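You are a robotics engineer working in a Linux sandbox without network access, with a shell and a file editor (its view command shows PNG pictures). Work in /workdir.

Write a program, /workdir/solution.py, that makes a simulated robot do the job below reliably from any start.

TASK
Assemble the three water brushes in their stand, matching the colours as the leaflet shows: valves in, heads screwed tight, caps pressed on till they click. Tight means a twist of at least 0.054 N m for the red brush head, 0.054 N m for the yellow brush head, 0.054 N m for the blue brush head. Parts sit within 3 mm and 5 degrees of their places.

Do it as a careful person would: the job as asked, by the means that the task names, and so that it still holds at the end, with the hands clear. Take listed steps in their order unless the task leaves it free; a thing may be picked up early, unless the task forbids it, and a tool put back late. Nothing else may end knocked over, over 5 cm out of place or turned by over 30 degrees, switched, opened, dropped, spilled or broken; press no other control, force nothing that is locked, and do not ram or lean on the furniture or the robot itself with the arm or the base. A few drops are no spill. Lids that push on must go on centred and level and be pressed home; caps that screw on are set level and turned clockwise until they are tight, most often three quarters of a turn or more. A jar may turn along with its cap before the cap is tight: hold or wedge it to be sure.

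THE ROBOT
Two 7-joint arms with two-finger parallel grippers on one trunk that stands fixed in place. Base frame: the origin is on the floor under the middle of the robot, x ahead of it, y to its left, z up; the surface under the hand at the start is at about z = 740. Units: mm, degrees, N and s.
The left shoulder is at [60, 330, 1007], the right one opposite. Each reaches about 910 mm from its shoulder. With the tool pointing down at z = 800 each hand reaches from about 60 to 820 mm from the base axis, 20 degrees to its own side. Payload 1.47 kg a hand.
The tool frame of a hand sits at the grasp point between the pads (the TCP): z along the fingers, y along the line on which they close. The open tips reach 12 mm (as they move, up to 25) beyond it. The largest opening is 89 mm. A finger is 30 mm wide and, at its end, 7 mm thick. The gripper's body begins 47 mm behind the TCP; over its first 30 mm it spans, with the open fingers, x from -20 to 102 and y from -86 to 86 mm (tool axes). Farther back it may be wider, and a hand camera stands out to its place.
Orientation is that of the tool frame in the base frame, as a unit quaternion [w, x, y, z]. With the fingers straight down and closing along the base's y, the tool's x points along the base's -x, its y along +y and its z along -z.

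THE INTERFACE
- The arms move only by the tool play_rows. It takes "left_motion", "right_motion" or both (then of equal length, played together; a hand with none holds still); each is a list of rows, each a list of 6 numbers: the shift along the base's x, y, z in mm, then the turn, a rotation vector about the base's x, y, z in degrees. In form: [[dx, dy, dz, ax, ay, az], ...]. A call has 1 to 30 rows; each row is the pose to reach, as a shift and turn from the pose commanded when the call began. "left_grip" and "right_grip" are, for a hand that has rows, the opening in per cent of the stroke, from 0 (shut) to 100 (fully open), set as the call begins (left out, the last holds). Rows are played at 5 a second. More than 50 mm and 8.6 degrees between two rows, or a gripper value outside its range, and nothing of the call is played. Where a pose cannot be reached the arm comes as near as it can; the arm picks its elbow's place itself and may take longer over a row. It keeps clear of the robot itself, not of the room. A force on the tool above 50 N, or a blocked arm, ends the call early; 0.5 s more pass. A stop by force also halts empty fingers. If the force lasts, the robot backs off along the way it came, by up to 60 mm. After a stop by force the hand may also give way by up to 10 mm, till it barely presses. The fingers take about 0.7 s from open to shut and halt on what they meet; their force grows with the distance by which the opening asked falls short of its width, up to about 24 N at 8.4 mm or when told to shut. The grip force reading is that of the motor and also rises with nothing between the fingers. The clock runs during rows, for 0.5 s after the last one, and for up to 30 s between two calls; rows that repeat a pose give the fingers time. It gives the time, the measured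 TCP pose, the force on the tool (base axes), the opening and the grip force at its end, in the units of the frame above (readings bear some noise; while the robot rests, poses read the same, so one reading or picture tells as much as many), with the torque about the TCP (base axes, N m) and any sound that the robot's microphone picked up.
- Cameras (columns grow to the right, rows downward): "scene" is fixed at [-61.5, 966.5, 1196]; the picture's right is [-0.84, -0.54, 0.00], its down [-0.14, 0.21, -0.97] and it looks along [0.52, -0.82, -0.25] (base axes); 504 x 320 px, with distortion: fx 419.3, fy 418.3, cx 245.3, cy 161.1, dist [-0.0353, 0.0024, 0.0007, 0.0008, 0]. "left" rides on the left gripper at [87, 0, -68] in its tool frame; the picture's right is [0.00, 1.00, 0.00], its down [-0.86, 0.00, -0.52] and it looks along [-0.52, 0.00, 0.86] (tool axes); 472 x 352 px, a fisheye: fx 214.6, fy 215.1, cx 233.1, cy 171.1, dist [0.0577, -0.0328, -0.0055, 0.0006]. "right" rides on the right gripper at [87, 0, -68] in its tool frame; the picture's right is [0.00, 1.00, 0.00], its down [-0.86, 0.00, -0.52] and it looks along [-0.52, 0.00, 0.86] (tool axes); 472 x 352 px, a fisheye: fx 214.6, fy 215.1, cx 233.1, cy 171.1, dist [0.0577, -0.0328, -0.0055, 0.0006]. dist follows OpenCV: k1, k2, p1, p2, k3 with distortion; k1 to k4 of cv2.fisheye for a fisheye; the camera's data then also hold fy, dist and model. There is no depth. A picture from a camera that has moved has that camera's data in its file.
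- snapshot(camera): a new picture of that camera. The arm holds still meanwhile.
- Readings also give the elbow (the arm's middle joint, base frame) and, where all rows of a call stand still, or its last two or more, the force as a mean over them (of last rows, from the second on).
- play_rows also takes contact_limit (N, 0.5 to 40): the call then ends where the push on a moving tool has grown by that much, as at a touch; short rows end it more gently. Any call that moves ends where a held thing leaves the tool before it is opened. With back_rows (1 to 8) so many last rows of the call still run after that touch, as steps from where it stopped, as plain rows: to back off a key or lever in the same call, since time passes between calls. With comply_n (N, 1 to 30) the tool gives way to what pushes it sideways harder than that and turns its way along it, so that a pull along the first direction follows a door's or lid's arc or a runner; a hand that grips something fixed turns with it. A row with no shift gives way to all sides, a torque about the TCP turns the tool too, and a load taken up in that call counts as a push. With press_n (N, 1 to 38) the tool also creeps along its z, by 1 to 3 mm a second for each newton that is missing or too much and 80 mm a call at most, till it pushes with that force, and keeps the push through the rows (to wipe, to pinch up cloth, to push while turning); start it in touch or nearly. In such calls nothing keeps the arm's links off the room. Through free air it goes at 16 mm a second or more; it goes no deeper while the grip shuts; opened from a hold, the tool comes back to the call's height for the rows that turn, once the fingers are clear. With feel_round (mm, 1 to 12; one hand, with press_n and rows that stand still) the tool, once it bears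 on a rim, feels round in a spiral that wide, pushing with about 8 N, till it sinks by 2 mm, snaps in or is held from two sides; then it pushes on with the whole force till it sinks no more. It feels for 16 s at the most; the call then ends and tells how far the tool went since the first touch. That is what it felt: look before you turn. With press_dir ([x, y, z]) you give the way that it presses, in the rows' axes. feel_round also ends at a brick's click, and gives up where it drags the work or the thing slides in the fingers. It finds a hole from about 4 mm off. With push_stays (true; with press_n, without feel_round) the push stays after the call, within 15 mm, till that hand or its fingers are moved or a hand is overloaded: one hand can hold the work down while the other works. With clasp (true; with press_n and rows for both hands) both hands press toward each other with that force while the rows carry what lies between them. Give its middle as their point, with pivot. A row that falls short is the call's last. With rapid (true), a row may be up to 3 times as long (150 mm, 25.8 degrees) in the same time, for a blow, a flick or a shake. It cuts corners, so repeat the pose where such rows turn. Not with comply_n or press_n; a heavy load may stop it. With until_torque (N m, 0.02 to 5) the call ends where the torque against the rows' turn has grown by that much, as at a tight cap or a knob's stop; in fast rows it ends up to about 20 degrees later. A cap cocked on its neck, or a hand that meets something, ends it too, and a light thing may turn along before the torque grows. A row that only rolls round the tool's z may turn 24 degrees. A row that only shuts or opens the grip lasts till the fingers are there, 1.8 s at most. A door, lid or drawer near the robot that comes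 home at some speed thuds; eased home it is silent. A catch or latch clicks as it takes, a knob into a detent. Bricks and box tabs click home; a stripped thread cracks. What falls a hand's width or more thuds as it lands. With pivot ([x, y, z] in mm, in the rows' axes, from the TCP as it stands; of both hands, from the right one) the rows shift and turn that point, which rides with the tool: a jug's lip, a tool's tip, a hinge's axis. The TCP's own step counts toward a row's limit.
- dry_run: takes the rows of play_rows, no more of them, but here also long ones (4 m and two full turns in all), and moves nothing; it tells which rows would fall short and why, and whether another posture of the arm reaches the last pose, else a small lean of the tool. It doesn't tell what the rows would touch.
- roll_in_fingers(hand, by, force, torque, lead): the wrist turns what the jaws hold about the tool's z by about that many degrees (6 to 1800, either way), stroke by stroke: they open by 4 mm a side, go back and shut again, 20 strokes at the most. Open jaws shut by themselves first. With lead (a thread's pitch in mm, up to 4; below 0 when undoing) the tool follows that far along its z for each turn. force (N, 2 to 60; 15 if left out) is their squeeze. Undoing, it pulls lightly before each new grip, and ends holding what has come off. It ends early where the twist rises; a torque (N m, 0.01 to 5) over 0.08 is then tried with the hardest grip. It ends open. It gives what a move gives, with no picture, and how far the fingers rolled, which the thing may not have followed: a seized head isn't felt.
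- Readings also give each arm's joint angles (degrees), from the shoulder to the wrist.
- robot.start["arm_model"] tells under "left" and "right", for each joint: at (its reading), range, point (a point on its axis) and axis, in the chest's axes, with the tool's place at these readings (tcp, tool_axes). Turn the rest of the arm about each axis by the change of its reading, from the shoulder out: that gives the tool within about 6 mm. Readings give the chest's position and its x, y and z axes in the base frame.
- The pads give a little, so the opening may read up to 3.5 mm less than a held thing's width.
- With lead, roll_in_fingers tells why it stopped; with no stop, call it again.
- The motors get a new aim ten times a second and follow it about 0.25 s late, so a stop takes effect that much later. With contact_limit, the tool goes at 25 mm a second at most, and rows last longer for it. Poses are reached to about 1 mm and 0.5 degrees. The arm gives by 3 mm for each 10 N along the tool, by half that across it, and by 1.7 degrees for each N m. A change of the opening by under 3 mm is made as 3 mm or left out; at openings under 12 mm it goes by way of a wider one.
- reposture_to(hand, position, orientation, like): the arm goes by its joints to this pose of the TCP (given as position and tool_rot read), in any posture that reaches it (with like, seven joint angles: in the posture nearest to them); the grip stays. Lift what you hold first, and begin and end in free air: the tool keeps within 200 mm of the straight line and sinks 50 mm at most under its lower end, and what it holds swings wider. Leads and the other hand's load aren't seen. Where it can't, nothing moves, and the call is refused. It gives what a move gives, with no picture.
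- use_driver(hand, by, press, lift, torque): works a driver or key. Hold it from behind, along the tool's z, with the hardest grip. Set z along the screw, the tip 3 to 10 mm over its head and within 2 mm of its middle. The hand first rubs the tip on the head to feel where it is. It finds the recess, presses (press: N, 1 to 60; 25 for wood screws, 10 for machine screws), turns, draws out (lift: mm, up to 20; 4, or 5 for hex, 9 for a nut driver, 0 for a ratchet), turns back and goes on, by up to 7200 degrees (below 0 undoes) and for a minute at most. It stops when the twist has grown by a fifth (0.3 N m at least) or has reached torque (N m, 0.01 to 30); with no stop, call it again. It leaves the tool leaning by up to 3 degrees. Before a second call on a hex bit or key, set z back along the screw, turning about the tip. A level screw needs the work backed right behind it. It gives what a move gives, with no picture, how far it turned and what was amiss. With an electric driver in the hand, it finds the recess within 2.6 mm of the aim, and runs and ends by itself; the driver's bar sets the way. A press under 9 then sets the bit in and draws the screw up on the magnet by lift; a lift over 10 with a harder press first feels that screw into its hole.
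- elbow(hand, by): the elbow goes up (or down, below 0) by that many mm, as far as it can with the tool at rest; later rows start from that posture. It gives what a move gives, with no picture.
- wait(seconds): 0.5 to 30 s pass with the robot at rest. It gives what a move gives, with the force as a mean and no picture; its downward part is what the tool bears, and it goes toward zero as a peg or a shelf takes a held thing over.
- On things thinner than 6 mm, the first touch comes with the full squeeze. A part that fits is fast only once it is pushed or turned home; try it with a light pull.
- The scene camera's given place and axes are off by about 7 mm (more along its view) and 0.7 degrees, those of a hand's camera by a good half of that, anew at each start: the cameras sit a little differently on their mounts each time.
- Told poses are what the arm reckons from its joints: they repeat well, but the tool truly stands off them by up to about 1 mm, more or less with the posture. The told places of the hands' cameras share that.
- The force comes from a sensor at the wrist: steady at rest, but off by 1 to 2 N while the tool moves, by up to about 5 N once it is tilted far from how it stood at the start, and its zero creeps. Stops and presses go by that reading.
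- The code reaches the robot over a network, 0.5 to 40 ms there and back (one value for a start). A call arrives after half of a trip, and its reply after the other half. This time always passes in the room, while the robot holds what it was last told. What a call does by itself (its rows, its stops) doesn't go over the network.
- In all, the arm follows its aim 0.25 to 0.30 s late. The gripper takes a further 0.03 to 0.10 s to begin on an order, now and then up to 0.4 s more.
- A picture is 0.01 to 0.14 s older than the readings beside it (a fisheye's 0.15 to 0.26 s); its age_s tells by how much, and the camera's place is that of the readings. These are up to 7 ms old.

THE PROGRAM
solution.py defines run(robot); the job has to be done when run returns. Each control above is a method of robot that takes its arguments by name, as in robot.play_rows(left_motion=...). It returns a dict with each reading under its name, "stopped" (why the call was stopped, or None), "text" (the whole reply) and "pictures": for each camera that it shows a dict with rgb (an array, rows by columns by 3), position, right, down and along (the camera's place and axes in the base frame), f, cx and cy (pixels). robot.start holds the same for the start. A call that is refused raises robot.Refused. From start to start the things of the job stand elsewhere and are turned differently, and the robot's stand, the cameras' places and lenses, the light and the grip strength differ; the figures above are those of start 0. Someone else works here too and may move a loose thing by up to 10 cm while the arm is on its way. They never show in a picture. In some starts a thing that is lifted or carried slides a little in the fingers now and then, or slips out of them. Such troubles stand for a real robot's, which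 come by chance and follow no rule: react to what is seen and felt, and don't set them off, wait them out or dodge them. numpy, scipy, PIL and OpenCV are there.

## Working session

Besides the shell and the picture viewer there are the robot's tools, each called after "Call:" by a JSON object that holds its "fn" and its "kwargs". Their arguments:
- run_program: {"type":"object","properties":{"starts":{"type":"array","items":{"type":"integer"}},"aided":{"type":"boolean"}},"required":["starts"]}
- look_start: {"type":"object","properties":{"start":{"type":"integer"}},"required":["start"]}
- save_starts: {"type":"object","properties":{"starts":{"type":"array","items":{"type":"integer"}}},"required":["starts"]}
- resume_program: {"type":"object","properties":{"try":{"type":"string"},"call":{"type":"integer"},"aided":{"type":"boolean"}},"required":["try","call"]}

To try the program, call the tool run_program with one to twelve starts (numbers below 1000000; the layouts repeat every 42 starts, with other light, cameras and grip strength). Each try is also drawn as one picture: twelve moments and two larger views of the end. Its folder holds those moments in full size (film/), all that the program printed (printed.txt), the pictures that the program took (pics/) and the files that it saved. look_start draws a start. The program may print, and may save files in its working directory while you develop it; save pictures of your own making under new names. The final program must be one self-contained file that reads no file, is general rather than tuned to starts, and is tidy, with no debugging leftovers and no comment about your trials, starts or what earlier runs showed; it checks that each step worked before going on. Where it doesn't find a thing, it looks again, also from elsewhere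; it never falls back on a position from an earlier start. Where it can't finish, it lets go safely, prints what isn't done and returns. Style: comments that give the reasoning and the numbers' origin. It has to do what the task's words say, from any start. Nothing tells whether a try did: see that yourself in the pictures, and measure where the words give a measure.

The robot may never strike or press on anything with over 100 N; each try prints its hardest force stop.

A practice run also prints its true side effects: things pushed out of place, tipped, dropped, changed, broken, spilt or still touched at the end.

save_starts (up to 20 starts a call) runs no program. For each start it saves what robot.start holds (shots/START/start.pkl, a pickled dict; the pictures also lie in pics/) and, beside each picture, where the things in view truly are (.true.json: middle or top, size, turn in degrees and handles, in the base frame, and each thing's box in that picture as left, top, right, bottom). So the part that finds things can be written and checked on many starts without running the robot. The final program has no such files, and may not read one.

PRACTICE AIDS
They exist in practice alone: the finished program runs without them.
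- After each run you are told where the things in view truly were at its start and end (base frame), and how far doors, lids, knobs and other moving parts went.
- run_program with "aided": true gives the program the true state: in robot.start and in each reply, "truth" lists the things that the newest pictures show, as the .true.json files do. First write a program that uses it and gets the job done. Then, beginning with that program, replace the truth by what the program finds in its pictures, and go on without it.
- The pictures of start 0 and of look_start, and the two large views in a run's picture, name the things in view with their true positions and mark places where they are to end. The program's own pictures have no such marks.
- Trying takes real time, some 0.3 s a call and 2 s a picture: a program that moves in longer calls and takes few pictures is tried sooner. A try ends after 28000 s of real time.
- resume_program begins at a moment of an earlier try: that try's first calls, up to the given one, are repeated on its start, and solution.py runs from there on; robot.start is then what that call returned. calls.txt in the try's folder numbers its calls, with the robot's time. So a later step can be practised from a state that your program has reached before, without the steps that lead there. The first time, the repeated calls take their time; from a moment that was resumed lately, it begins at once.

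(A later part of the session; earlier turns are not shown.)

Call:
{"fn": "run_program", "kwargs": {"starts": [152,153,154,155,156,157,158,159,160,161,162,163], "aided": true}}

```text
start 152: the program ran to its end; ended at 1098 s after 656 calls; force stops 0; side effects: none; picture: runs/028_start152/film.png
truly, at the start (base frame, mm): water brush stand middle [555.0, 3.0, 758.0], turned -133.0 degrees; red water brush barrel middle [578.0, 225.0, 768.0], turned -110.0 degrees; flow valve middle [686.0, 293.0, 760.0], turned -21.0 degrees; yellow water brush barrel middle [620.0, 342.0, 768.0], turned -110.0 degrees; flow valve middle [528.0, 308.0, 751.0], turned -136.0 degrees; blue water brush barrel middle [599.0, 284.0, 768.0], turned -110.0 degrees; flow valve middle [645.0, 178.0, 760.0], turned 148.0 degrees; red brush head middle [627.0, -281.0, 758.0], turned 65.0 degrees; red brush cap middle [562.0, -128.0, 758.0], turned -1.0 degrees; yellow brush head middle [638.0, -384.0, 750.0], turned 97.0 degrees; yellow brush cap middle [726.0, -153.0, 759.0], turned 7.0 degrees; blue brush head middle [759.0, -225.0, 749.0], turned -11.0 degrees; blue brush cap middle [541.0, -310.0, 759.0], turned -59.0 degrees; water brush parts board middle [635.0, -230.0, 748.0], turned -90.0 degrees; red painting shirt middle [562.0, -537.0, 762.0], its own corners (two of the hem, then the upper outer ends) [[542.0, -579.0, 741.0], [576.0, -544.0, 762.0], [495.0, -621.0, 743.0], [636.0, -569.0, 741.0]], the middle of its top edge [484.0, -437.0, 744.0], 24% lying open; water brush parts board middle [626.0, 274.0, 751.0], turned -110.0 degrees
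truly, at the end (base frame, mm): water brush stand middle [555.0, 3.0, 758.0], turned -133.0 degrees; red water brush barrel middle [596.0, 41.0, 799.0], turned -136.0 degrees; flow valve middle [558.0, 0.0, 851.0], turned -51.0 degrees; yellow water brush barrel middle [558.0, 0.0, 799.0], turned -135.0 degrees; flow valve middle [520.0, -41.0, 851.0], turned 79.0 degrees; blue water brush barrel middle [520.0, -41.0, 799.0], turned -135.0 degrees; flow valve middle [596.0, 41.0, 851.0], turned 111.0 degrees; red brush head middle [596.0, 41.0, 867.0], turned 132.0 degrees; red brush cap middle [596.0, 41.0, 890.0], turned 137.0 degrees; yellow brush head middle [558.0, 0.0, 868.0], turned 24.0 degrees; yellow brush cap middle [558.0, 0.0, 890.0], turned -137.0 degrees; blue brush head middle [520.0, -41.0, 870.0], turned 103.0 degrees; blue brush cap middle [520.0, -41.0, 890.0], turned -114.0 degrees; red painting shirt middle [562.0, -537.0, 762.0], its own corners (two of the hem, then the upper outer ends) [[542.0, -579.0, 741.0], [576.0, -544.0, 762.0], [495.0, -621.0, 743.0], [636.0, -569.0, 741.0]], the middle of its top edge [484.0, -437.0, 744.0], 24% lying open; water brush parts board middle [627.0, 274.0, 751.0], turned -110.0 degrees
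12 fast; clock 1097.9 real 2363 cpu 176

start 153: the program ran to its end; ended at 1129 s after 642 calls; force stops 0; side effects: none; picture: runs/028_start153/film.png
truly, at the start (base frame, mm): water brush stand middle [602.0, 63.0, 758.0], turned -21.0 degrees; red water brush barrel middle [641.0, 211.0, 768.0], turned -92.0 degrees; flow valve middle [711.0, 190.0, 760.0], turned 10.0 degrees; yellow water brush barrel middle [646.0, 335.0, 768.0], turned -92.0 degrees; flow valve middle [773.0, 296.0, 760.0], turned -173.0 degrees; blue water brush barrel middle [644.0, 273.0, 768.0], turned -92.0 degrees; flow valve middle [672.0, 178.0, 760.0], turned 100.0 degrees; red brush head middle [617.0, -222.0, 759.0], turned -63.0 degrees; red brush cap middle [670.0, -214.0, 759.0], turned -97.0 degrees; yellow brush head middle [773.0, -255.0, 758.0], turned 122.0 degrees; yellow brush cap middle [741.0, -266.0, 759.0], turned 101.0 degrees; blue brush head middle [779.0, -159.0, 759.0], turned 123.0 degrees; blue brush cap middle [693.0, -261.0, 759.0], turned 138.0 degrees; red painting shirt middle [612.0, -487.0, 762.0], its own corners (two of the hem, then the upper outer ends) [[592.0, -529.0, 741.0], [627.0, -494.0, 762.0], [546.0, -571.0, 743.0], [687.0, -519.0, 741.0]], the middle of its top edge [534.0, -387.0, 744.0], 24% lying open
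truly, at the end (base frame, mm): water brush stand middle [602.0, 63.0, 758.0], turned -21.0 degrees; red water brush barrel middle [551.0, 87.0, 799.0], turned 158.0 degrees; yellow water brush barrel middle [603.0, 67.0, 799.0], turned 158.0 degrees; blue water brush barrel middle [656.0, 47.0, 799.0], turned 158.0 degrees; red brush head middle [551.0, 87.0, 867.0], turned -149.0 degrees; red brush cap middle [551.0, 87.0, 890.0], turned -136.0 degrees; yellow brush head middle [603.0, 67.0, 868.0], turned -112.0 degrees; yellow brush cap middle [603.0, 67.0, 890.0], turned -117.0 degrees; blue brush head middle [656.0, 47.0, 870.0], turned -97.0 degrees; blue brush cap middle [656.0, 47.0, 890.0], turned -120.0 degrees; red painting shirt middle [612.0, -487.0, 762.0], its own corners (two of the hem, then the upper outer ends) [[592.0, -529.0, 741.0], [627.0, -494.0, 762.0], [546.0, -571.0, 743.0], [687.0, -519.0, 741.0]], the middle of its top edge [534.0, -387.0, 744.0], 24% lying open
12 fast; clock 1128.8 real 2417 cpu 182

start 154: the program ran to its end; ended at 1137 s after 650 calls; force stops 0; side effects: none; picture: runs/028_start154/film.png
truly, at the start (base frame, mm): water brush stand middle [524.0, -2.0, 758.0], turned 111.0 degrees; red water brush barrel middle [613.0, 178.0, 768.0], turned -91.0 degrees; flow valve middle [538.0, 225.0, 751.0], turned -174.0 degrees; yellow water brush barrel middle [616.0, 302.0, 768.0], turned -91.0 degrees; flow valve middle [547.0, 149.0, 760.0], turned 171.0 degrees; blue water brush barrel middle [614.0, 240.0, 768.0], turned -91.0 degrees; flow valve middle [604.0, 209.0, 760.0], turned 156.0 degrees; red brush head middle [638.0, -202.0, 758.0], turned -14.0 degrees; red brush cap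 middle [529.0, -158.0, 759.0], turned -46.0 degrees; yellow brush head middle [562.0, -208.0, 759.0], turned 12.0 degrees; yellow brush cap middle [800.0, -234.0, 750.0], turned 25.0 degrees; blue brush head middle [724.0, -171.0, 758.0], turned -126.0 degrees; blue brush cap middle [546.0, -254.0, 759.0], turned 146.0 degrees; water brush parts board middle [627.0, -222.0, 748.0], turned -87.0 degrees; water brush parts board middle [643.0, 239.0, 751.0], turned -91.0 degrees
truly, at the end (base frame, mm): water brush stand middle [524.0, -2.0, 758.0], turned 111.0 degrees; red water brush barrel middle [540.0, -56.0, 799.0], turned -70.0 degrees; flow valve middle [500.0, 49.0, 851.0], turned -164.0 degrees; yellow water brush barrel middle [520.0, -4.0, 799.0], turned -70.0 degrees; flow valve middle [541.0, -56.0, 851.0], turned 104.0 degrees; blue water brush barrel middle [500.0, 48.0, 799.0], turned -70.0 degrees; flow valve middle [520.0, -3.0, 851.0], turned 112.0 degrees; red brush head middle [540.0, -56.0, 867.0], turned -145.0 degrees; red brush cap middle [540.0, -56.0, 890.0], turned -84.0 degrees; yellow brush head middle [520.0, -4.0, 868.0], turned 170.0 degrees; yellow brush cap middle [520.0, -4.0, 890.0], turned -122.0 degrees; blue brush head middle [500.0, 48.0, 870.0], turned -161.0 degrees; blue brush cap middle [500.0, 48.0, 890.0], turned -147.0 degrees; red painting shirt middle [562.0, -537.0, 762.0], its own corners (two of the hem, then the upper outer ends) [[542.0, -579.0, 741.0], [577.0, -544.0, 762.0], [496.0, -621.0, 743.0], [637.0, -569.0, 741.0]], the middle of its top edge [484.0, -437.0, 744.0], 24% lying open
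12 fast; clock 1136.9 real 2482 cpu 199

start 155: the program ran to its end; ended at 1273 s after 727 calls; force stops 0; side effects: none; picture: runs/028_start155/film.png
truly, at the start (base frame, mm): water brush stand middle [574.0, 93.0, 758.0], turned 179.0 degrees; red water brush barrel middle [663.0, 222.0, 768.0], turned -84.0 degrees; flow valve middle [782.0, 379.0, 749.0], turned -19.0 degrees; yellow water brush barrel middle [650.0, 345.0, 768.0], turned -84.0 degrees; blue water brush barrel middle [656.0, 284.0, 768.0], turned -84.0 degrees; red brush head middle [689.0, -139.0, 758.0], turned 48.0 degrees; red brush cap middle [644.0, -289.0, 756.0], turned -136.0 degrees; yellow brush head middle [596.0, -235.0, 759.0], turned 20.0 degrees; yellow brush cap middle [691.0, -190.0, 759.0], turned 155.0 degrees; blue brush head middle [545.0, -128.0, 750.0], turned -148.0 degrees; blue brush cap middle [740.0, -209.0, 759.0], turned 48.0 degrees; red painting shirt middle [612.0, -487.0, 762.0], its own corners (two of the hem, then the upper outer ends) [[592.0, -529.0, 741.0], [627.0, -494.0, 762.0], [546.0, -571.0, 743.0], [687.0, -519.0, 741.0]], the middle of its top edge [534.0, -387.0, 744.0], 24% lying open
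truly, at the end (base frame, mm): water brush stand middle [574.0, 93.0, 758.0], turned 179.0 degrees; red water brush barrel middle [630.0, 88.0, 799.0], turned 177.0 degrees; yellow water brush barrel middle [574.0, 89.0, 799.0], turned 177.0 degrees; blue water brush barrel middle [518.0, 89.0, 799.0], turned 177.0 degrees; red brush head middle [630.0, 88.0, 867.0], turned -81.0 degrees; red brush cap middle [630.0, 88.0, 890.0], turned -135.0 degrees; yellow brush head middle [574.0, 89.0, 868.0], turned -133.0 degrees; yellow brush cap middle [574.0, 89.0, 890.0], turned -109.0 degrees; blue brush head middle [518.0, 89.0, 870.0], turned 10.0 degrees; blue brush cap middle [518.0, 89.0, 890.0], turned -153.0 degrees; red painting shirt middle [612.0, -487.0, 762.0], its own corners (two of the hem, then the upper outer ends) [[592.0, -529.0, 741.0], [627.0, -494.0, 762.0], [546.0, -571.0, 743.0], [687.0, -519.0, 741.0]], the middle of its top edge [534.0, -387.0, 744.0], 24% lying open
12 fast; clock 1272.5 real 2662 cpu 192

start 156: the program ran to its end; ended at 1204 s after 713 calls; force stops 0; side effects: none; picture: runs/028_start156/film.png
truly, at the start (base frame, mm): water brush stand middle [530.0, -120.0, 758.0], turned -9.0 degrees; red water brush barrel middle [606.0, 68.0, 768.0], turned -90.0 degrees; flow valve middle [698.0, 291.0, 746.0], turned -16.0 degrees; yellow water brush barrel middle [606.0, 192.0, 768.0], turned -90.0 degrees; flow valve middle [577.0, 32.0, 760.0], turned -54.0 degrees; blue water brush barrel middle [606.0, 130.0, 768.0], turned -90.0 degrees; flow valve middle [739.0, 127.0, 751.0], turned -149.0 degrees; red brush head middle [708.0, -384.0, 758.0], turned 176.0 degrees; red brush cap middle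 [707.0, -261.0, 759.0], turned -10.0 degrees; yellow brush head middle [627.0, -272.0, 758.0], turned -29.0 degrees; yellow brush cap middle [539.0, -444.0, 758.0], turned 33.0 degrees; blue brush head middle [604.0, -312.0, 758.0], turned -85.0 degrees; blue brush cap middle [553.0, -271.0, 759.0], turned 180.0 degrees; water brush parts board middle [635.0, 130.0, 751.0], turned -90.0 degrees; water brush parts board middle [626.0, -343.0, 748.0], turned -87.0 degrees; water brush leaflet middle [871.0, -2.0, 873.0], turned -87.0 degrees
truly, at the end (base frame, mm): water brush stand middle [530.0, -120.0, 758.0], turned -9.0 degrees; red water brush barrel middle [476.0, -108.0, 799.0], turned 169.0 degrees; flow valve middle [587.0, -124.0, 851.0], turned -42.0 degrees; yellow water brush barrel middle [531.0, -116.0, 799.0], turned 169.0 degrees; flow valve middle [531.0, -116.0, 851.0], turned 0.0 degrees; blue water brush barrel middle [586.0, -124.0, 799.0], turned 169.0 degrees; flow valve middle [475.0, -108.0, 851.0], turned -23.0 degrees; red brush head middle [476.0, -108.0, 867.0], turned -175.0 degrees; red brush cap middle [476.0, -108.0, 890.0], turned -142.0 degrees; yellow brush head middle [531.0, -116.0, 868.0], turned -130.0 degrees; yellow brush cap middle [531.0, -116.0, 890.0], turned 22.0 degrees; blue brush head middle [586.0, -124.0, 870.0], turned -131.0 degrees; blue brush cap middle [586.0, -124.0, 890.0], turned -96.0 degrees; red painting shirt middle [562.0, -637.0, 762.0], its own corners (two of the hem, then the upper outer ends) [[542.0, -679.0, 741.0], [577.0, -644.0, 762.0], [496.0, -721.0, 743.0], [637.0, -669.0, 741.0]], the middle of its top edge [484.0, -537.0, 744.0], 24% lying open; water brush parts board middle [626.0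, -343.0, 748.0], turned -87.0 degrees
12 fast; clock 1204.0 real 2527 cpu 192

start 157: the program ran to its end; ended at 1103 s after 637 calls; force stops 0; side effects: none; picture: runs/028_start157/film.png
truly, at the start (base frame, mm): water brush stand middle [597.0, -15.0, 758.0], turned -18.0 degrees; red water brush barrel middle [606.0, 168.0, 768.0], turned -90.0 degrees; flow valve middle [691.0, 209.0, 760.0], turned -47.0 degrees; yellow water brush barrel middle [606.0, 292.0, 768.0], turned -90.0 degrees; flow valve middle [701.0, 137.0, 760.0], turned 5.0 degrees; blue water brush barrel middle [606.0, 230.0, 768.0], turned -90.0 degrees; flow valve middle [575.0, 393.0, 746.0], turned -143.0 degrees; red brush head middle [537.0, -213.0, 758.0], turned -79.0 degrees; red brush cap middle [725.0, -196.0, 759.0], turned -2.0 degrees; yellow brush head middle [745.0, -348.0, 749.0], turned -52.0 degrees; yellow brush cap middle [543.0, -75.0, 750.0], turned -98.0 degrees; blue brush head middle [730.0, -271.0, 759.0], turned 159.0 degrees; blue brush cap middle [619.0, -164.0, 759.0], turned -7.0 degrees; water brush parts board middle [635.0, 230.0, 751.0], turned -90.0 degrees; water brush parts board middle [635.0, -230.0, 748.0], turned -90.0 degrees; water brush leaflet middle [876.0, 48.0, 873.0], turned -89.0 degrees
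truly, at the end (base frame, mm): water brush stand middle [597.0, -15.0, 758.0], turned -18.0 degrees; red water brush barrel middle [545.0, 6.0, 799.0], turned 160.0 degrees; flow valve middle [651.0, -29.0, 851.0], turned 68.0 degrees; yellow water brush barrel middle [598.0, -11.0, 799.0], turned 161.0 degrees; flow valve middle [545.0, 6.0, 851.0], turned -127.0 degrees; blue water brush barrel middle [651.0, -28.0, 799.0], turned 160.0 degrees; flow valve middle [597.0, -11.0, 851.0], turned -164.0 degrees; red brush head middle [545.0, 6.0, 867.0], turned -155.0 degrees; red brush cap middle [545.0, 6.0, 890.0], turned -167.0 degrees; yellow brush head middle [598.0, -11.0, 868.0], turned -34.0 degrees; yellow brush cap middle [598.0, -11.0, 890.0], turned 172.0 degrees; blue brush head middle [651.0, -28.0, 870.0], turned -173.0 degrees; blue brush cap middle [651.0, -28.0, 890.0], turned -145.0 degrees; red painting shirt middle [562.0, -537.0, 762.0], its own corners (two of the hem, then the upper outer ends) [[542.0, -579.0, 741.0], [577.0, -544.0, 762.0], [496.0, -621.0, 743.0], [637.0, -569.0, 741.0]], the middle of its top edge [484.0, -437.0, 744.0], 24% lying open
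12 fast; clock 1103.1 real 2276 cpu 167

start 158: the program ran to its end; ended at 1386 s after 812 calls; force stops 0; side effects: none; picture: runs/028_start158/film.png
truly, at the start (base frame, mm): water brush stand middle [521.0, -27.0, 758.0], turned -140.0 degrees; red water brush barrel middle [606.0, 118.0, 768.0], turned -90.0 degrees; flow valve middle [575.0, 287.0, 751.0], turned 130.0 degrees; yellow water brush barrel middle [606.0, 242.0, 768.0], turned -90.0 degrees; flow valve middle [666.0, 212.0, 760.0], turned 3.0 degrees; blue water brush barrel middle [606.0, 180.0, 768.0], turned -90.0 degrees; flow valve middle [729.0, 104.0, 760.0], turned -128.0 degrees; red brush head middle [535.0, -372.0, 759.0], turned -159.0 degrees; red brush cap middle [652.0, -216.0, 759.0], turned -78.0 degrees; yellow brush head middle [644.0, -254.0, 759.0], turned 59.0 degrees; yellow brush cap middle [657.0, -423.0, 750.0], turned -103.0 degrees; blue brush head middle [573.0, -244.0, 759.0], turned -70.0 degrees; blue brush cap middle [575.0, -328.0, 759.0], turned -60.0 degrees; water brush parts board middle [635.0, 180.0, 751.0], turned -90.0 degrees
truly, at the end (base frame, mm): water brush stand middle [521.0, -27.0, 758.0], turned -140.0 degrees; red water brush barrel middle [566.0, 6.0, 799.0], turned -143.0 degrees; yellow water brush barrel middle [523.0, -30.0, 799.0], turned -142.0 degrees; blue water brush barrel middle [480.0, -66.0, 799.0], turned -141.0 degrees; red brush head middle [566.0, 6.0, 867.0], turned 131.0 degrees; red brush cap middle [566.0, 6.0, 890.0], turned 119.0 degrees; yellow brush head middle [523.0, -30.0, 868.0], turned 146.0 degrees; yellow brush cap middle [523.0, -30.0, 890.0], turned 78.0 degrees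; blue brush head middle [480.0, -66.0, 870.0], turned -126.0 degrees; blue brush cap middle [480.0, -66.0, 890.0], turned -160.0 degrees; red painting shirt middle [562.0, -587.0, 762.0], its own corners (two of the hem, then the upper outer ends) [[542.0, -629.0, 741.0], [577.0, -594.0, 762.0], [496.0, -671.0, 743.0], [637.0, -619.0, 741.0]], the middle of its top edge [484.0, -487.0, 744.0], 24% lying open; water brush parts board middle [635.0, -280.0, 748.0], turned -90.0 degrees
12 fast; clock 1386.1 real 2785 cpu 256

start 159: the program ran to its end; ended at 1150 s after 644 calls; force stops 0; side effects: none; picture: runs/028_start159/film.png
truly, at the start (base frame, mm): water brush stand middle [570.0, -10.0, 758.0], turned -90.0 degrees; red water brush barrel middle [555.0, 207.0, 768.0], turned -100.0 degrees; flow valve middle [639.0, 106.0, 746.0], turned 171.0 degrees; yellow water brush barrel middle [577.0, 330.0, 768.0], turned -100.0 degrees; flow valve middle [688.0, 186.0, 751.0], turned 111.0 degrees; blue water brush barrel middle [566.0, 269.0, 768.0], turned -100.0 degrees; flow valve middle [684.0, 219.0, 760.0], turned 82.0 degrees; red brush head middle [622.0, -302.0, 758.0], turned -174.0 degrees; red brush cap middle [628.0, -164.0, 759.0], turned 4.0 degrees; yellow brush head middle [673.0, -278.0, 759.0], turned -46.0 degrees; yellow brush cap middle [453.0, -117.0, 750.0], turned 142.0 degrees; blue brush head middle [639.0, -116.0, 752.0], turned 11.0 degrees; blue brush cap middle [721.0, -199.0, 759.0], turned 161.0 degrees; water brush parts board middle [594.0, 264.0, 751.0], turned -100.0 degrees; water brush parts board middle [635.0, -230.0, 748.0], turned -90.0 degrees
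truly, at the end (base frame, mm): water brush stand middle [570.0, -10.0, 758.0], turned -90.0 degrees; red water brush barrel middle [573.0, 46.0, 799.0], turned -92.0 degrees; flow valve middle [574.0, -65.0, 851.0], turned 16.0 degrees; yellow water brush barrel middle [574.0, -10.0, 799.0], turned -92.0 degrees; flow valve middle [573.0, 46.0, 851.0], turned 92.0 degrees; blue water brush barrel middle [574.0, -66.0, 799.0], turned -92.0 degrees; flow valve middle [573.0, -10.0, 851.0], turned 68.0 degrees; red brush head middle [573.0, 46.0, 867.0], turned -139.0 degrees; red brush cap middle [573.0, 46.0, 890.0], turned -15.0 degrees; yellow brush head middle [574.0, -10.0, 868.0], turned 147.0 degrees; yellow brush cap middle [574.0, -10.0, 890.0], turned 35.0 degrees; blue brush head middle [574.0, -66.0, 870.0], turned 174.0 degrees; blue brush cap middle [574.0, -66.0, 890.0], turned -122.0 degrees; red painting shirt middle [562.0, -537.0, 762.0], its own corners (two of the hem, then the upper outer ends) [[542.0, -579.0, 741.0], [577.0, -544.0, 762.0], [496.0, -621.0, 743.0], [637.0, -569.0, 741.0]], the middle of its top edge [484.0, -437.0, 744.0], 24% lying open; water brush parts board middle [594.0, 264.0, 751.0], turned -100.0 degrees
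12 fast; clock 1149.5 real 2416 cpu 192

start 160: the program ran to its end; ended at 1095 s after 636 calls; force stops 0; side effects: none; picture: runs/028_start160/film.png
truly, at the start (base frame, mm): water brush stand middle [606.0, 1.0, 758.0], turned 29.0 degrees; red water brush barrel middle [560.0, 167.0, 768.0], turned -96.0 degrees; flow valve middle [694.0, 320.0, 751.0], turned 21.0 degrees; yellow water brush barrel middle [574.0, 290.0, 768.0], turned -96.0 degrees; flow valve middle [651.0, 276.0, 760.0], turned 81.0 degrees; blue water brush barrel middle [567.0, 228.0, 768.0], turned -96.0 degrees; flow valve middle [627.0, 330.0, 751.0], turned -156.0 degrees; red brush head middle [532.0, -147.0, 759.0], turned 144.0 degrees; red brush cap middle [722.0, -185.0, 759.0], turned -100.0 degrees; yellow brush head middle [630.0, -207.0, 759.0], turned 58.0 degrees; yellow brush cap middle [550.0, -305.0, 759.0], turned 115.0 degrees; blue brush head middle [724.0, -241.0, 759.0], turned -10.0 degrees; blue brush cap middle [633.0, -290.0, 759.0], turned 89.0 degrees; water brush parts board middle [635.0, -230.0, 748.0], turned -90.0 degrees; water brush parts board middle [596.0, 225.0, 751.0], turned -96.0 degrees
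truly, at the end (base frame, mm): water brush stand middle [606.0, 1.0, 758.0], turned 29.0 degrees; red water brush barrel middle [555.0, -23.0, 799.0], turned -153.0 degrees; yellow water brush barrel middle [604.0, 4.0, 799.0], turned -153.0 degrees; blue water brush barrel middle [653.0, 32.0, 799.0], turned -153.0 degrees; red brush head middle [555.0, -23.0, 867.0], turned -124.0 degrees; red brush cap middle [555.0, -23.0, 890.0], turned -166.0 degrees; yellow brush head middle [604.0, 4.0, 868.0], turned -88.0 degrees; yellow brush cap middle [604.0, 4.0, 890.0], turned -166.0 degrees; blue brush head middle [653.0, 32.0, 870.0], turned 133.0 degrees; blue brush cap middle [653.0, 32.0, 890.0], turned -89.0 degrees; red painting shirt middle [562.0, -537.0, 762.0], its own corners (two of the hem, then the upper outer ends) [[542.0, -579.0, 741.0], [577.0, -544.0, 762.0], [496.0, -621.0, 743.0], [637.0, -569.0, 741.0]], the middle of its top edge [484.0, -437.0, 744.0], 24% lying open; water brush parts board middle [596.0, 225.0, 751.0], turned -96.0 degrees
12 fast; clock 1095.4 real 2308 cpu 175

start 161: the program ran to its end; ended at 1258 s after 740 calls; force stops 0; side effects: none; picture: runs/028_start161/film.png
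truly, at the start (base frame, mm): water brush stand middle [641.0, -5.0, 758.0], turned -109.0 degrees; red water brush barrel middle [656.0, 168.0, 768.0], turned -90.0 degrees; flow valve middle [730.0, 339.0, 751.0], turned 44.0 degrees; yellow water brush barrel middle [656.0, 292.0, 768.0], turned -90.0 degrees; flow valve middle [617.0, 71.0, 746.0], turned 174.0 degrees; blue water brush barrel middle [656.0, 230.0, 768.0], turned -90.0 degrees; flow valve middle [568.0, 184.0, 746.0], turned -84.0 degrees; red brush head middle [639.0, -323.0, 758.0], turned 74.0 degrees; red brush cap middle [581.0, -346.0, 750.0], turned -84.0 degrees; yellow brush head middle [593.0, -125.0, 755.0], turned 167.0 degrees; yellow brush cap middle [775.0, -319.0, 759.0], turned 78.0 degrees; blue brush head middle [538.0, -304.0, 750.0], turned 21.0 degrees; blue brush cap middle [682.0, -236.0, 759.0], turned -151.0 degrees; water brush parts board middle [685.0, -230.0, 748.0], turned -90.0 degrees
truly, at the end (base frame, mm): water brush stand middle [641.0, -5.0, 758.0], turned -110.0 degrees; red water brush barrel middle [664.0, 47.0, 799.0], turned -111.0 degrees; yellow water brush barrel middle [645.0, -6.0, 799.0], turned -112.0 degrees; blue water brush barrel middle [626.0, -59.0, 799.0], turned -112.0 degrees; red brush head middle [664.0, 47.0, 867.0], turned -157.0 degrees; red brush cap middle [664.0, 47.0, 890.0], turned 177.0 degrees; yellow brush head middle [645.0, -6.0, 868.0], turned -120.0 degrees; yellow brush cap middle [645.0, -6.0, 890.0], turned -173.0 degrees; blue brush head middle [626.0, -59.0, 870.0], turned -24.0 degrees; blue brush cap middle [626.0, -59.0, 890.0], turned -149.0 degrees; red painting shirt middle [612.0, -537.0, 762.0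], its own corners (two of the hem, then the upper outer ends) [[592.0, -579.0, 741.0], [627.0, -544.0, 762.0], [546.0, -621.0, 743.0], [687.0, -569.0, 741.0]], the middle of its top edge [534.0, -437.0, 744.0], 24% lying open
12 fast; clock 1258.1 real 2499 cpu 183

start 162: the program ran to its end; ended at 1207 s after 687 calls; force stops 0; side effects: none; picture: runs/028_start162/film.png
truly, at the start (base frame, mm): water brush stand middle [578.0, -40.0, 758.0], turned -63.0 degrees; red water brush barrel middle [616.0, 128.0, 768.0], turned -91.0 degrees; flow valve middle [698.0, 162.0, 760.0], turned -10.0 degrees; yellow water brush barrel middle [619.0, 252.0, 768.0], turned -91.0 degrees; flow valve middle [769.0, 266.0, 746.0], turned -87.0 degrees; blue water brush barrel middle [618.0, 190.0, 768.0], turned -91.0 degrees; flow valve middle [638.0, 287.0, 760.0], turned -57.0 degrees; red brush head middle [605.0, -322.0, 758.0], turned -30.0 degrees; red brush cap middle [683.0, -333.0, 759.0], turned -92.0 degrees; yellow brush head middle [658.0, -234.0, 758.0], turned -172.0 degrees; yellow brush cap middle [700.0, -417.0, 750.0], turned -85.0 degrees; blue brush head middle [693.0, -198.0, 759.0], turned -120.0 degrees; blue brush cap middle [747.0, -337.0, 759.0], turned -145.0 degrees; water brush parts board middle [647.0, 190.0, 751.0], turned -91.0 degrees; red painting shirt middle [612.0, -587.0, 762.0], its own corners (two of the hem, then the upper outer ends) [[592.0, -629.0, 741.0], [626.0, -594.0, 762.0], [545.0, -671.0, 743.0], [686.0, -619.0, 741.0]], the middle of its top edge [534.0, -487.0, 744.0], 24% lying open
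truly, at the end (base frame, mm): water brush stand middle [578.0, -40.0, 758.0], turned -63.0 degrees; red water brush barrel middle [556.0, 11.0, 799.0], turned -65.0 degrees; flow valve middle [582.0, -39.0, 851.0], turned 138.0 degrees; yellow water brush barrel middle [582.0, -39.0, 799.0], turned -65.0 degrees; flow valve middle [607.0, -89.0, 851.0], turned 58.0 degrees; blue water brush barrel middle [607.0, -88.0, 799.0], turned -64.0 degrees; flow valve middle [556.0, 11.0, 851.0], turned -19.0 degrees; red brush head middle [556.0, 11.0, 867.0], turned -169.0 degrees; red brush cap middle [556.0, 11.0, 890.0], turned -152.0 degrees; yellow brush head middle [582.0, -39.0, 868.0], turned -159.0 degrees; yellow brush cap middle [582.0, -39.0, 890.0], turned 50.0 degrees; blue brush head middle [607.0, -88.0, 870.0], turned -148.0 degrees; blue brush cap middle [607.0, -88.0, 890.0], turned -113.0 degrees; red painting shirt middle [612.0, -587.0, 762.0], its own corners (two of the hem, then the upper outer ends) [[592.0, -629.0, 741.0], [626.0, -594.0, 762.0], [545.0, -671.0, 743.0], [686.0, -619.0, 741.0]], the middle of its top edge [534.0, -487.0, 744.0], 24% lying open; water brush parts board middle [684.0, -291.0, 748.0], turned -88.0 degrees
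12 fast; clock 1206.6 real 2427 cpu 195

start 163: the program ran to its end; ended at 1139 s after 649 calls; force stops 0; side effects: none; picture: runs/028_start163/film.png
truly, at the start (base frame, mm): water brush stand middle [595.0, 67.0, 758.0], turned -62.0 degrees; red water brush barrel middle [656.0, 218.0, 768.0], turned -90.0 degrees; flow valve middle [674.0, 184.0, 760.0], turned 75.0 degrees; yellow water brush barrel middle [656.0, 342.0, 768.0], turned -90.0 degrees; blue water brush barrel middle [656.0, 280.0, 768.0], turned -90.0 degrees; flow valve middle [735.0, 353.0, 760.0], turned 145.0 degrees; red brush head middle [674.0, -227.0, 758.0], turned 25.0 degrees; red brush cap middle [705.0, -283.0, 758.0], turned -52.0 degrees; yellow brush head middle [627.0, -89.0, 758.0], turned -106.0 degrees; yellow brush cap middle [676.0, -119.0, 759.0], turned 0.0 degrees; blue brush head middle [598.0, -268.0, 759.0], turned 1.0 degrees; blue brush cap middle [701.0, -158.0, 759.0], turned 10.0 degrees; red painting shirt middle [612.0, -487.0, 762.0], its own corners (two of the hem, then the upper outer ends) [[592.0, -529.0, 741.0], [626.0, -494.0, 762.0], [545.0, -571.0, 743.0], [686.0, -519.0, 741.0]], the middle of its top edge [534.0, -387.0, 744.0], 24% lying open; water brush parts board middle [685.0, 280.0, 751.0], turned -90.0 degrees
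truly, at the end (base frame, mm): water brush stand middle [595.0, 67.0, 758.0], turned -62.0 degrees; red water brush barrel middle [573.0, 119.0, 799.0], turned -64.0 degrees; flow valve middle [599.0, 69.0, 851.0], turned 178.0 degrees; yellow water brush barrel middle [599.0, 69.0, 799.0], turned -63.0 degrees; flow valve middle [573.0, 118.0, 851.0], turned -132.0 degrees; blue water brush barrel middle [625.0, 19.0, 799.0], turned -63.0 degrees; flow valve middle [625.0, 19.0, 851.0], turned 113.0 degrees; red brush head middle [573.0, 119.0, 867.0], turned -139.0 degrees; red brush cap middle [573.0, 119.0, 890.0], turned -171.0 degrees; yellow brush head middle [599.0, 69.0, 868.0], turned -139.0 degrees; yellow brush cap middle [599.0, 69.0, 890.0], turned -163.0 degrees; blue brush head middle [625.0, 19.0, 870.0], turned -153.0 degrees; blue brush cap middle [625.0, 19.0, 890.0], turned -167.0 degrees; red painting shirt middle [612.0, -487.0, 762.0], its own corners (two of the hem, then the upper outer ends) [[592.0, -529.0, 741.0], [626.0, -494.0, 762.0], [545.0, -571.0, 743.0], [686.0, -519.0, 741.0]], the middle of its top edge [534.0, -387.0, 744.0], 24% lying open
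12 fast; clock 1139.4 real 2430 cpu 185
```

```bash
cd /workdir && export OMP_NUM_THREADS=1 && python tools/sum.py 028 | head -80; cat build.sh; diff -rq src src_028
```

```text
152: 1087 All three brushes are assembled.; 1087 END 1097.9 real 2363 cpu 176
153: 1113 All three brushes are assembled.; 1113 END 1128.8 real 2417 cpu 182
154: 1124 All three brushes are assembled.; 1124 END 1136.9 real 2482 cpu 199
155: 161 LAY x3; 1259 All three brushes are assembled.; 1259 END 1272.5 real 2662 cpu 192
156: 75 calib right False [-2.09  5.88 -7.99]; 105 calib right False [-2.04  5.67 -8.34]; 136 calib right False [-1.86  5.52 -7.57]; 1082 hopoff x4; 1082 right arm took another posture than one that was checked; 1192 All three brushes are assembled.; 1192 END 1204.0 real 2527 cpu 192
157: 475 outofreach; 1090 All three brushes are assembled.; 1090 END 1103.1 real 2276 cpu 167
158: 286 left hand can't put blue barrel in as it holds it x3; 286 LAY; 1062 SLIP; 1072 hopoff; 1072 right hand was held up on its way; 1195 SLIP; 1203 yellow cap isn't between fingers; 1375 All three brushes are assembled.; 1375 END 1386.1 real 2785 cpu 256
159: 1136 All three brushes are assembled.; 1136 END 1149.5 real 2416 cpu 192
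160: 1080 All three brushes are assembled.; 1080 END 1095.4 real 2308 cpu 175
161: 425 LAY x2; 1243 All three brushes are assembled.; 1243 END 1258.1 real 2499 cpu 183
162: 220 left hand finds no clear way; 505 LAY; 1193 All three brushes are assembled.; 1193 END 1206.6 real 2427 cpu 195
163: 945 hopoff; 945 right arm took another posture than one that was checked; 1126 All three brushes are assembled.; 1126 END 1139.4 real 2430 cpu 185
#!/bin/sh
# build.sh [extra files]: concatenates src and the extras into solution.py
cd /workdir && cat src/*.py "$@" > solution.py && python -m py_compile solution.py && wc -l solution.py
```

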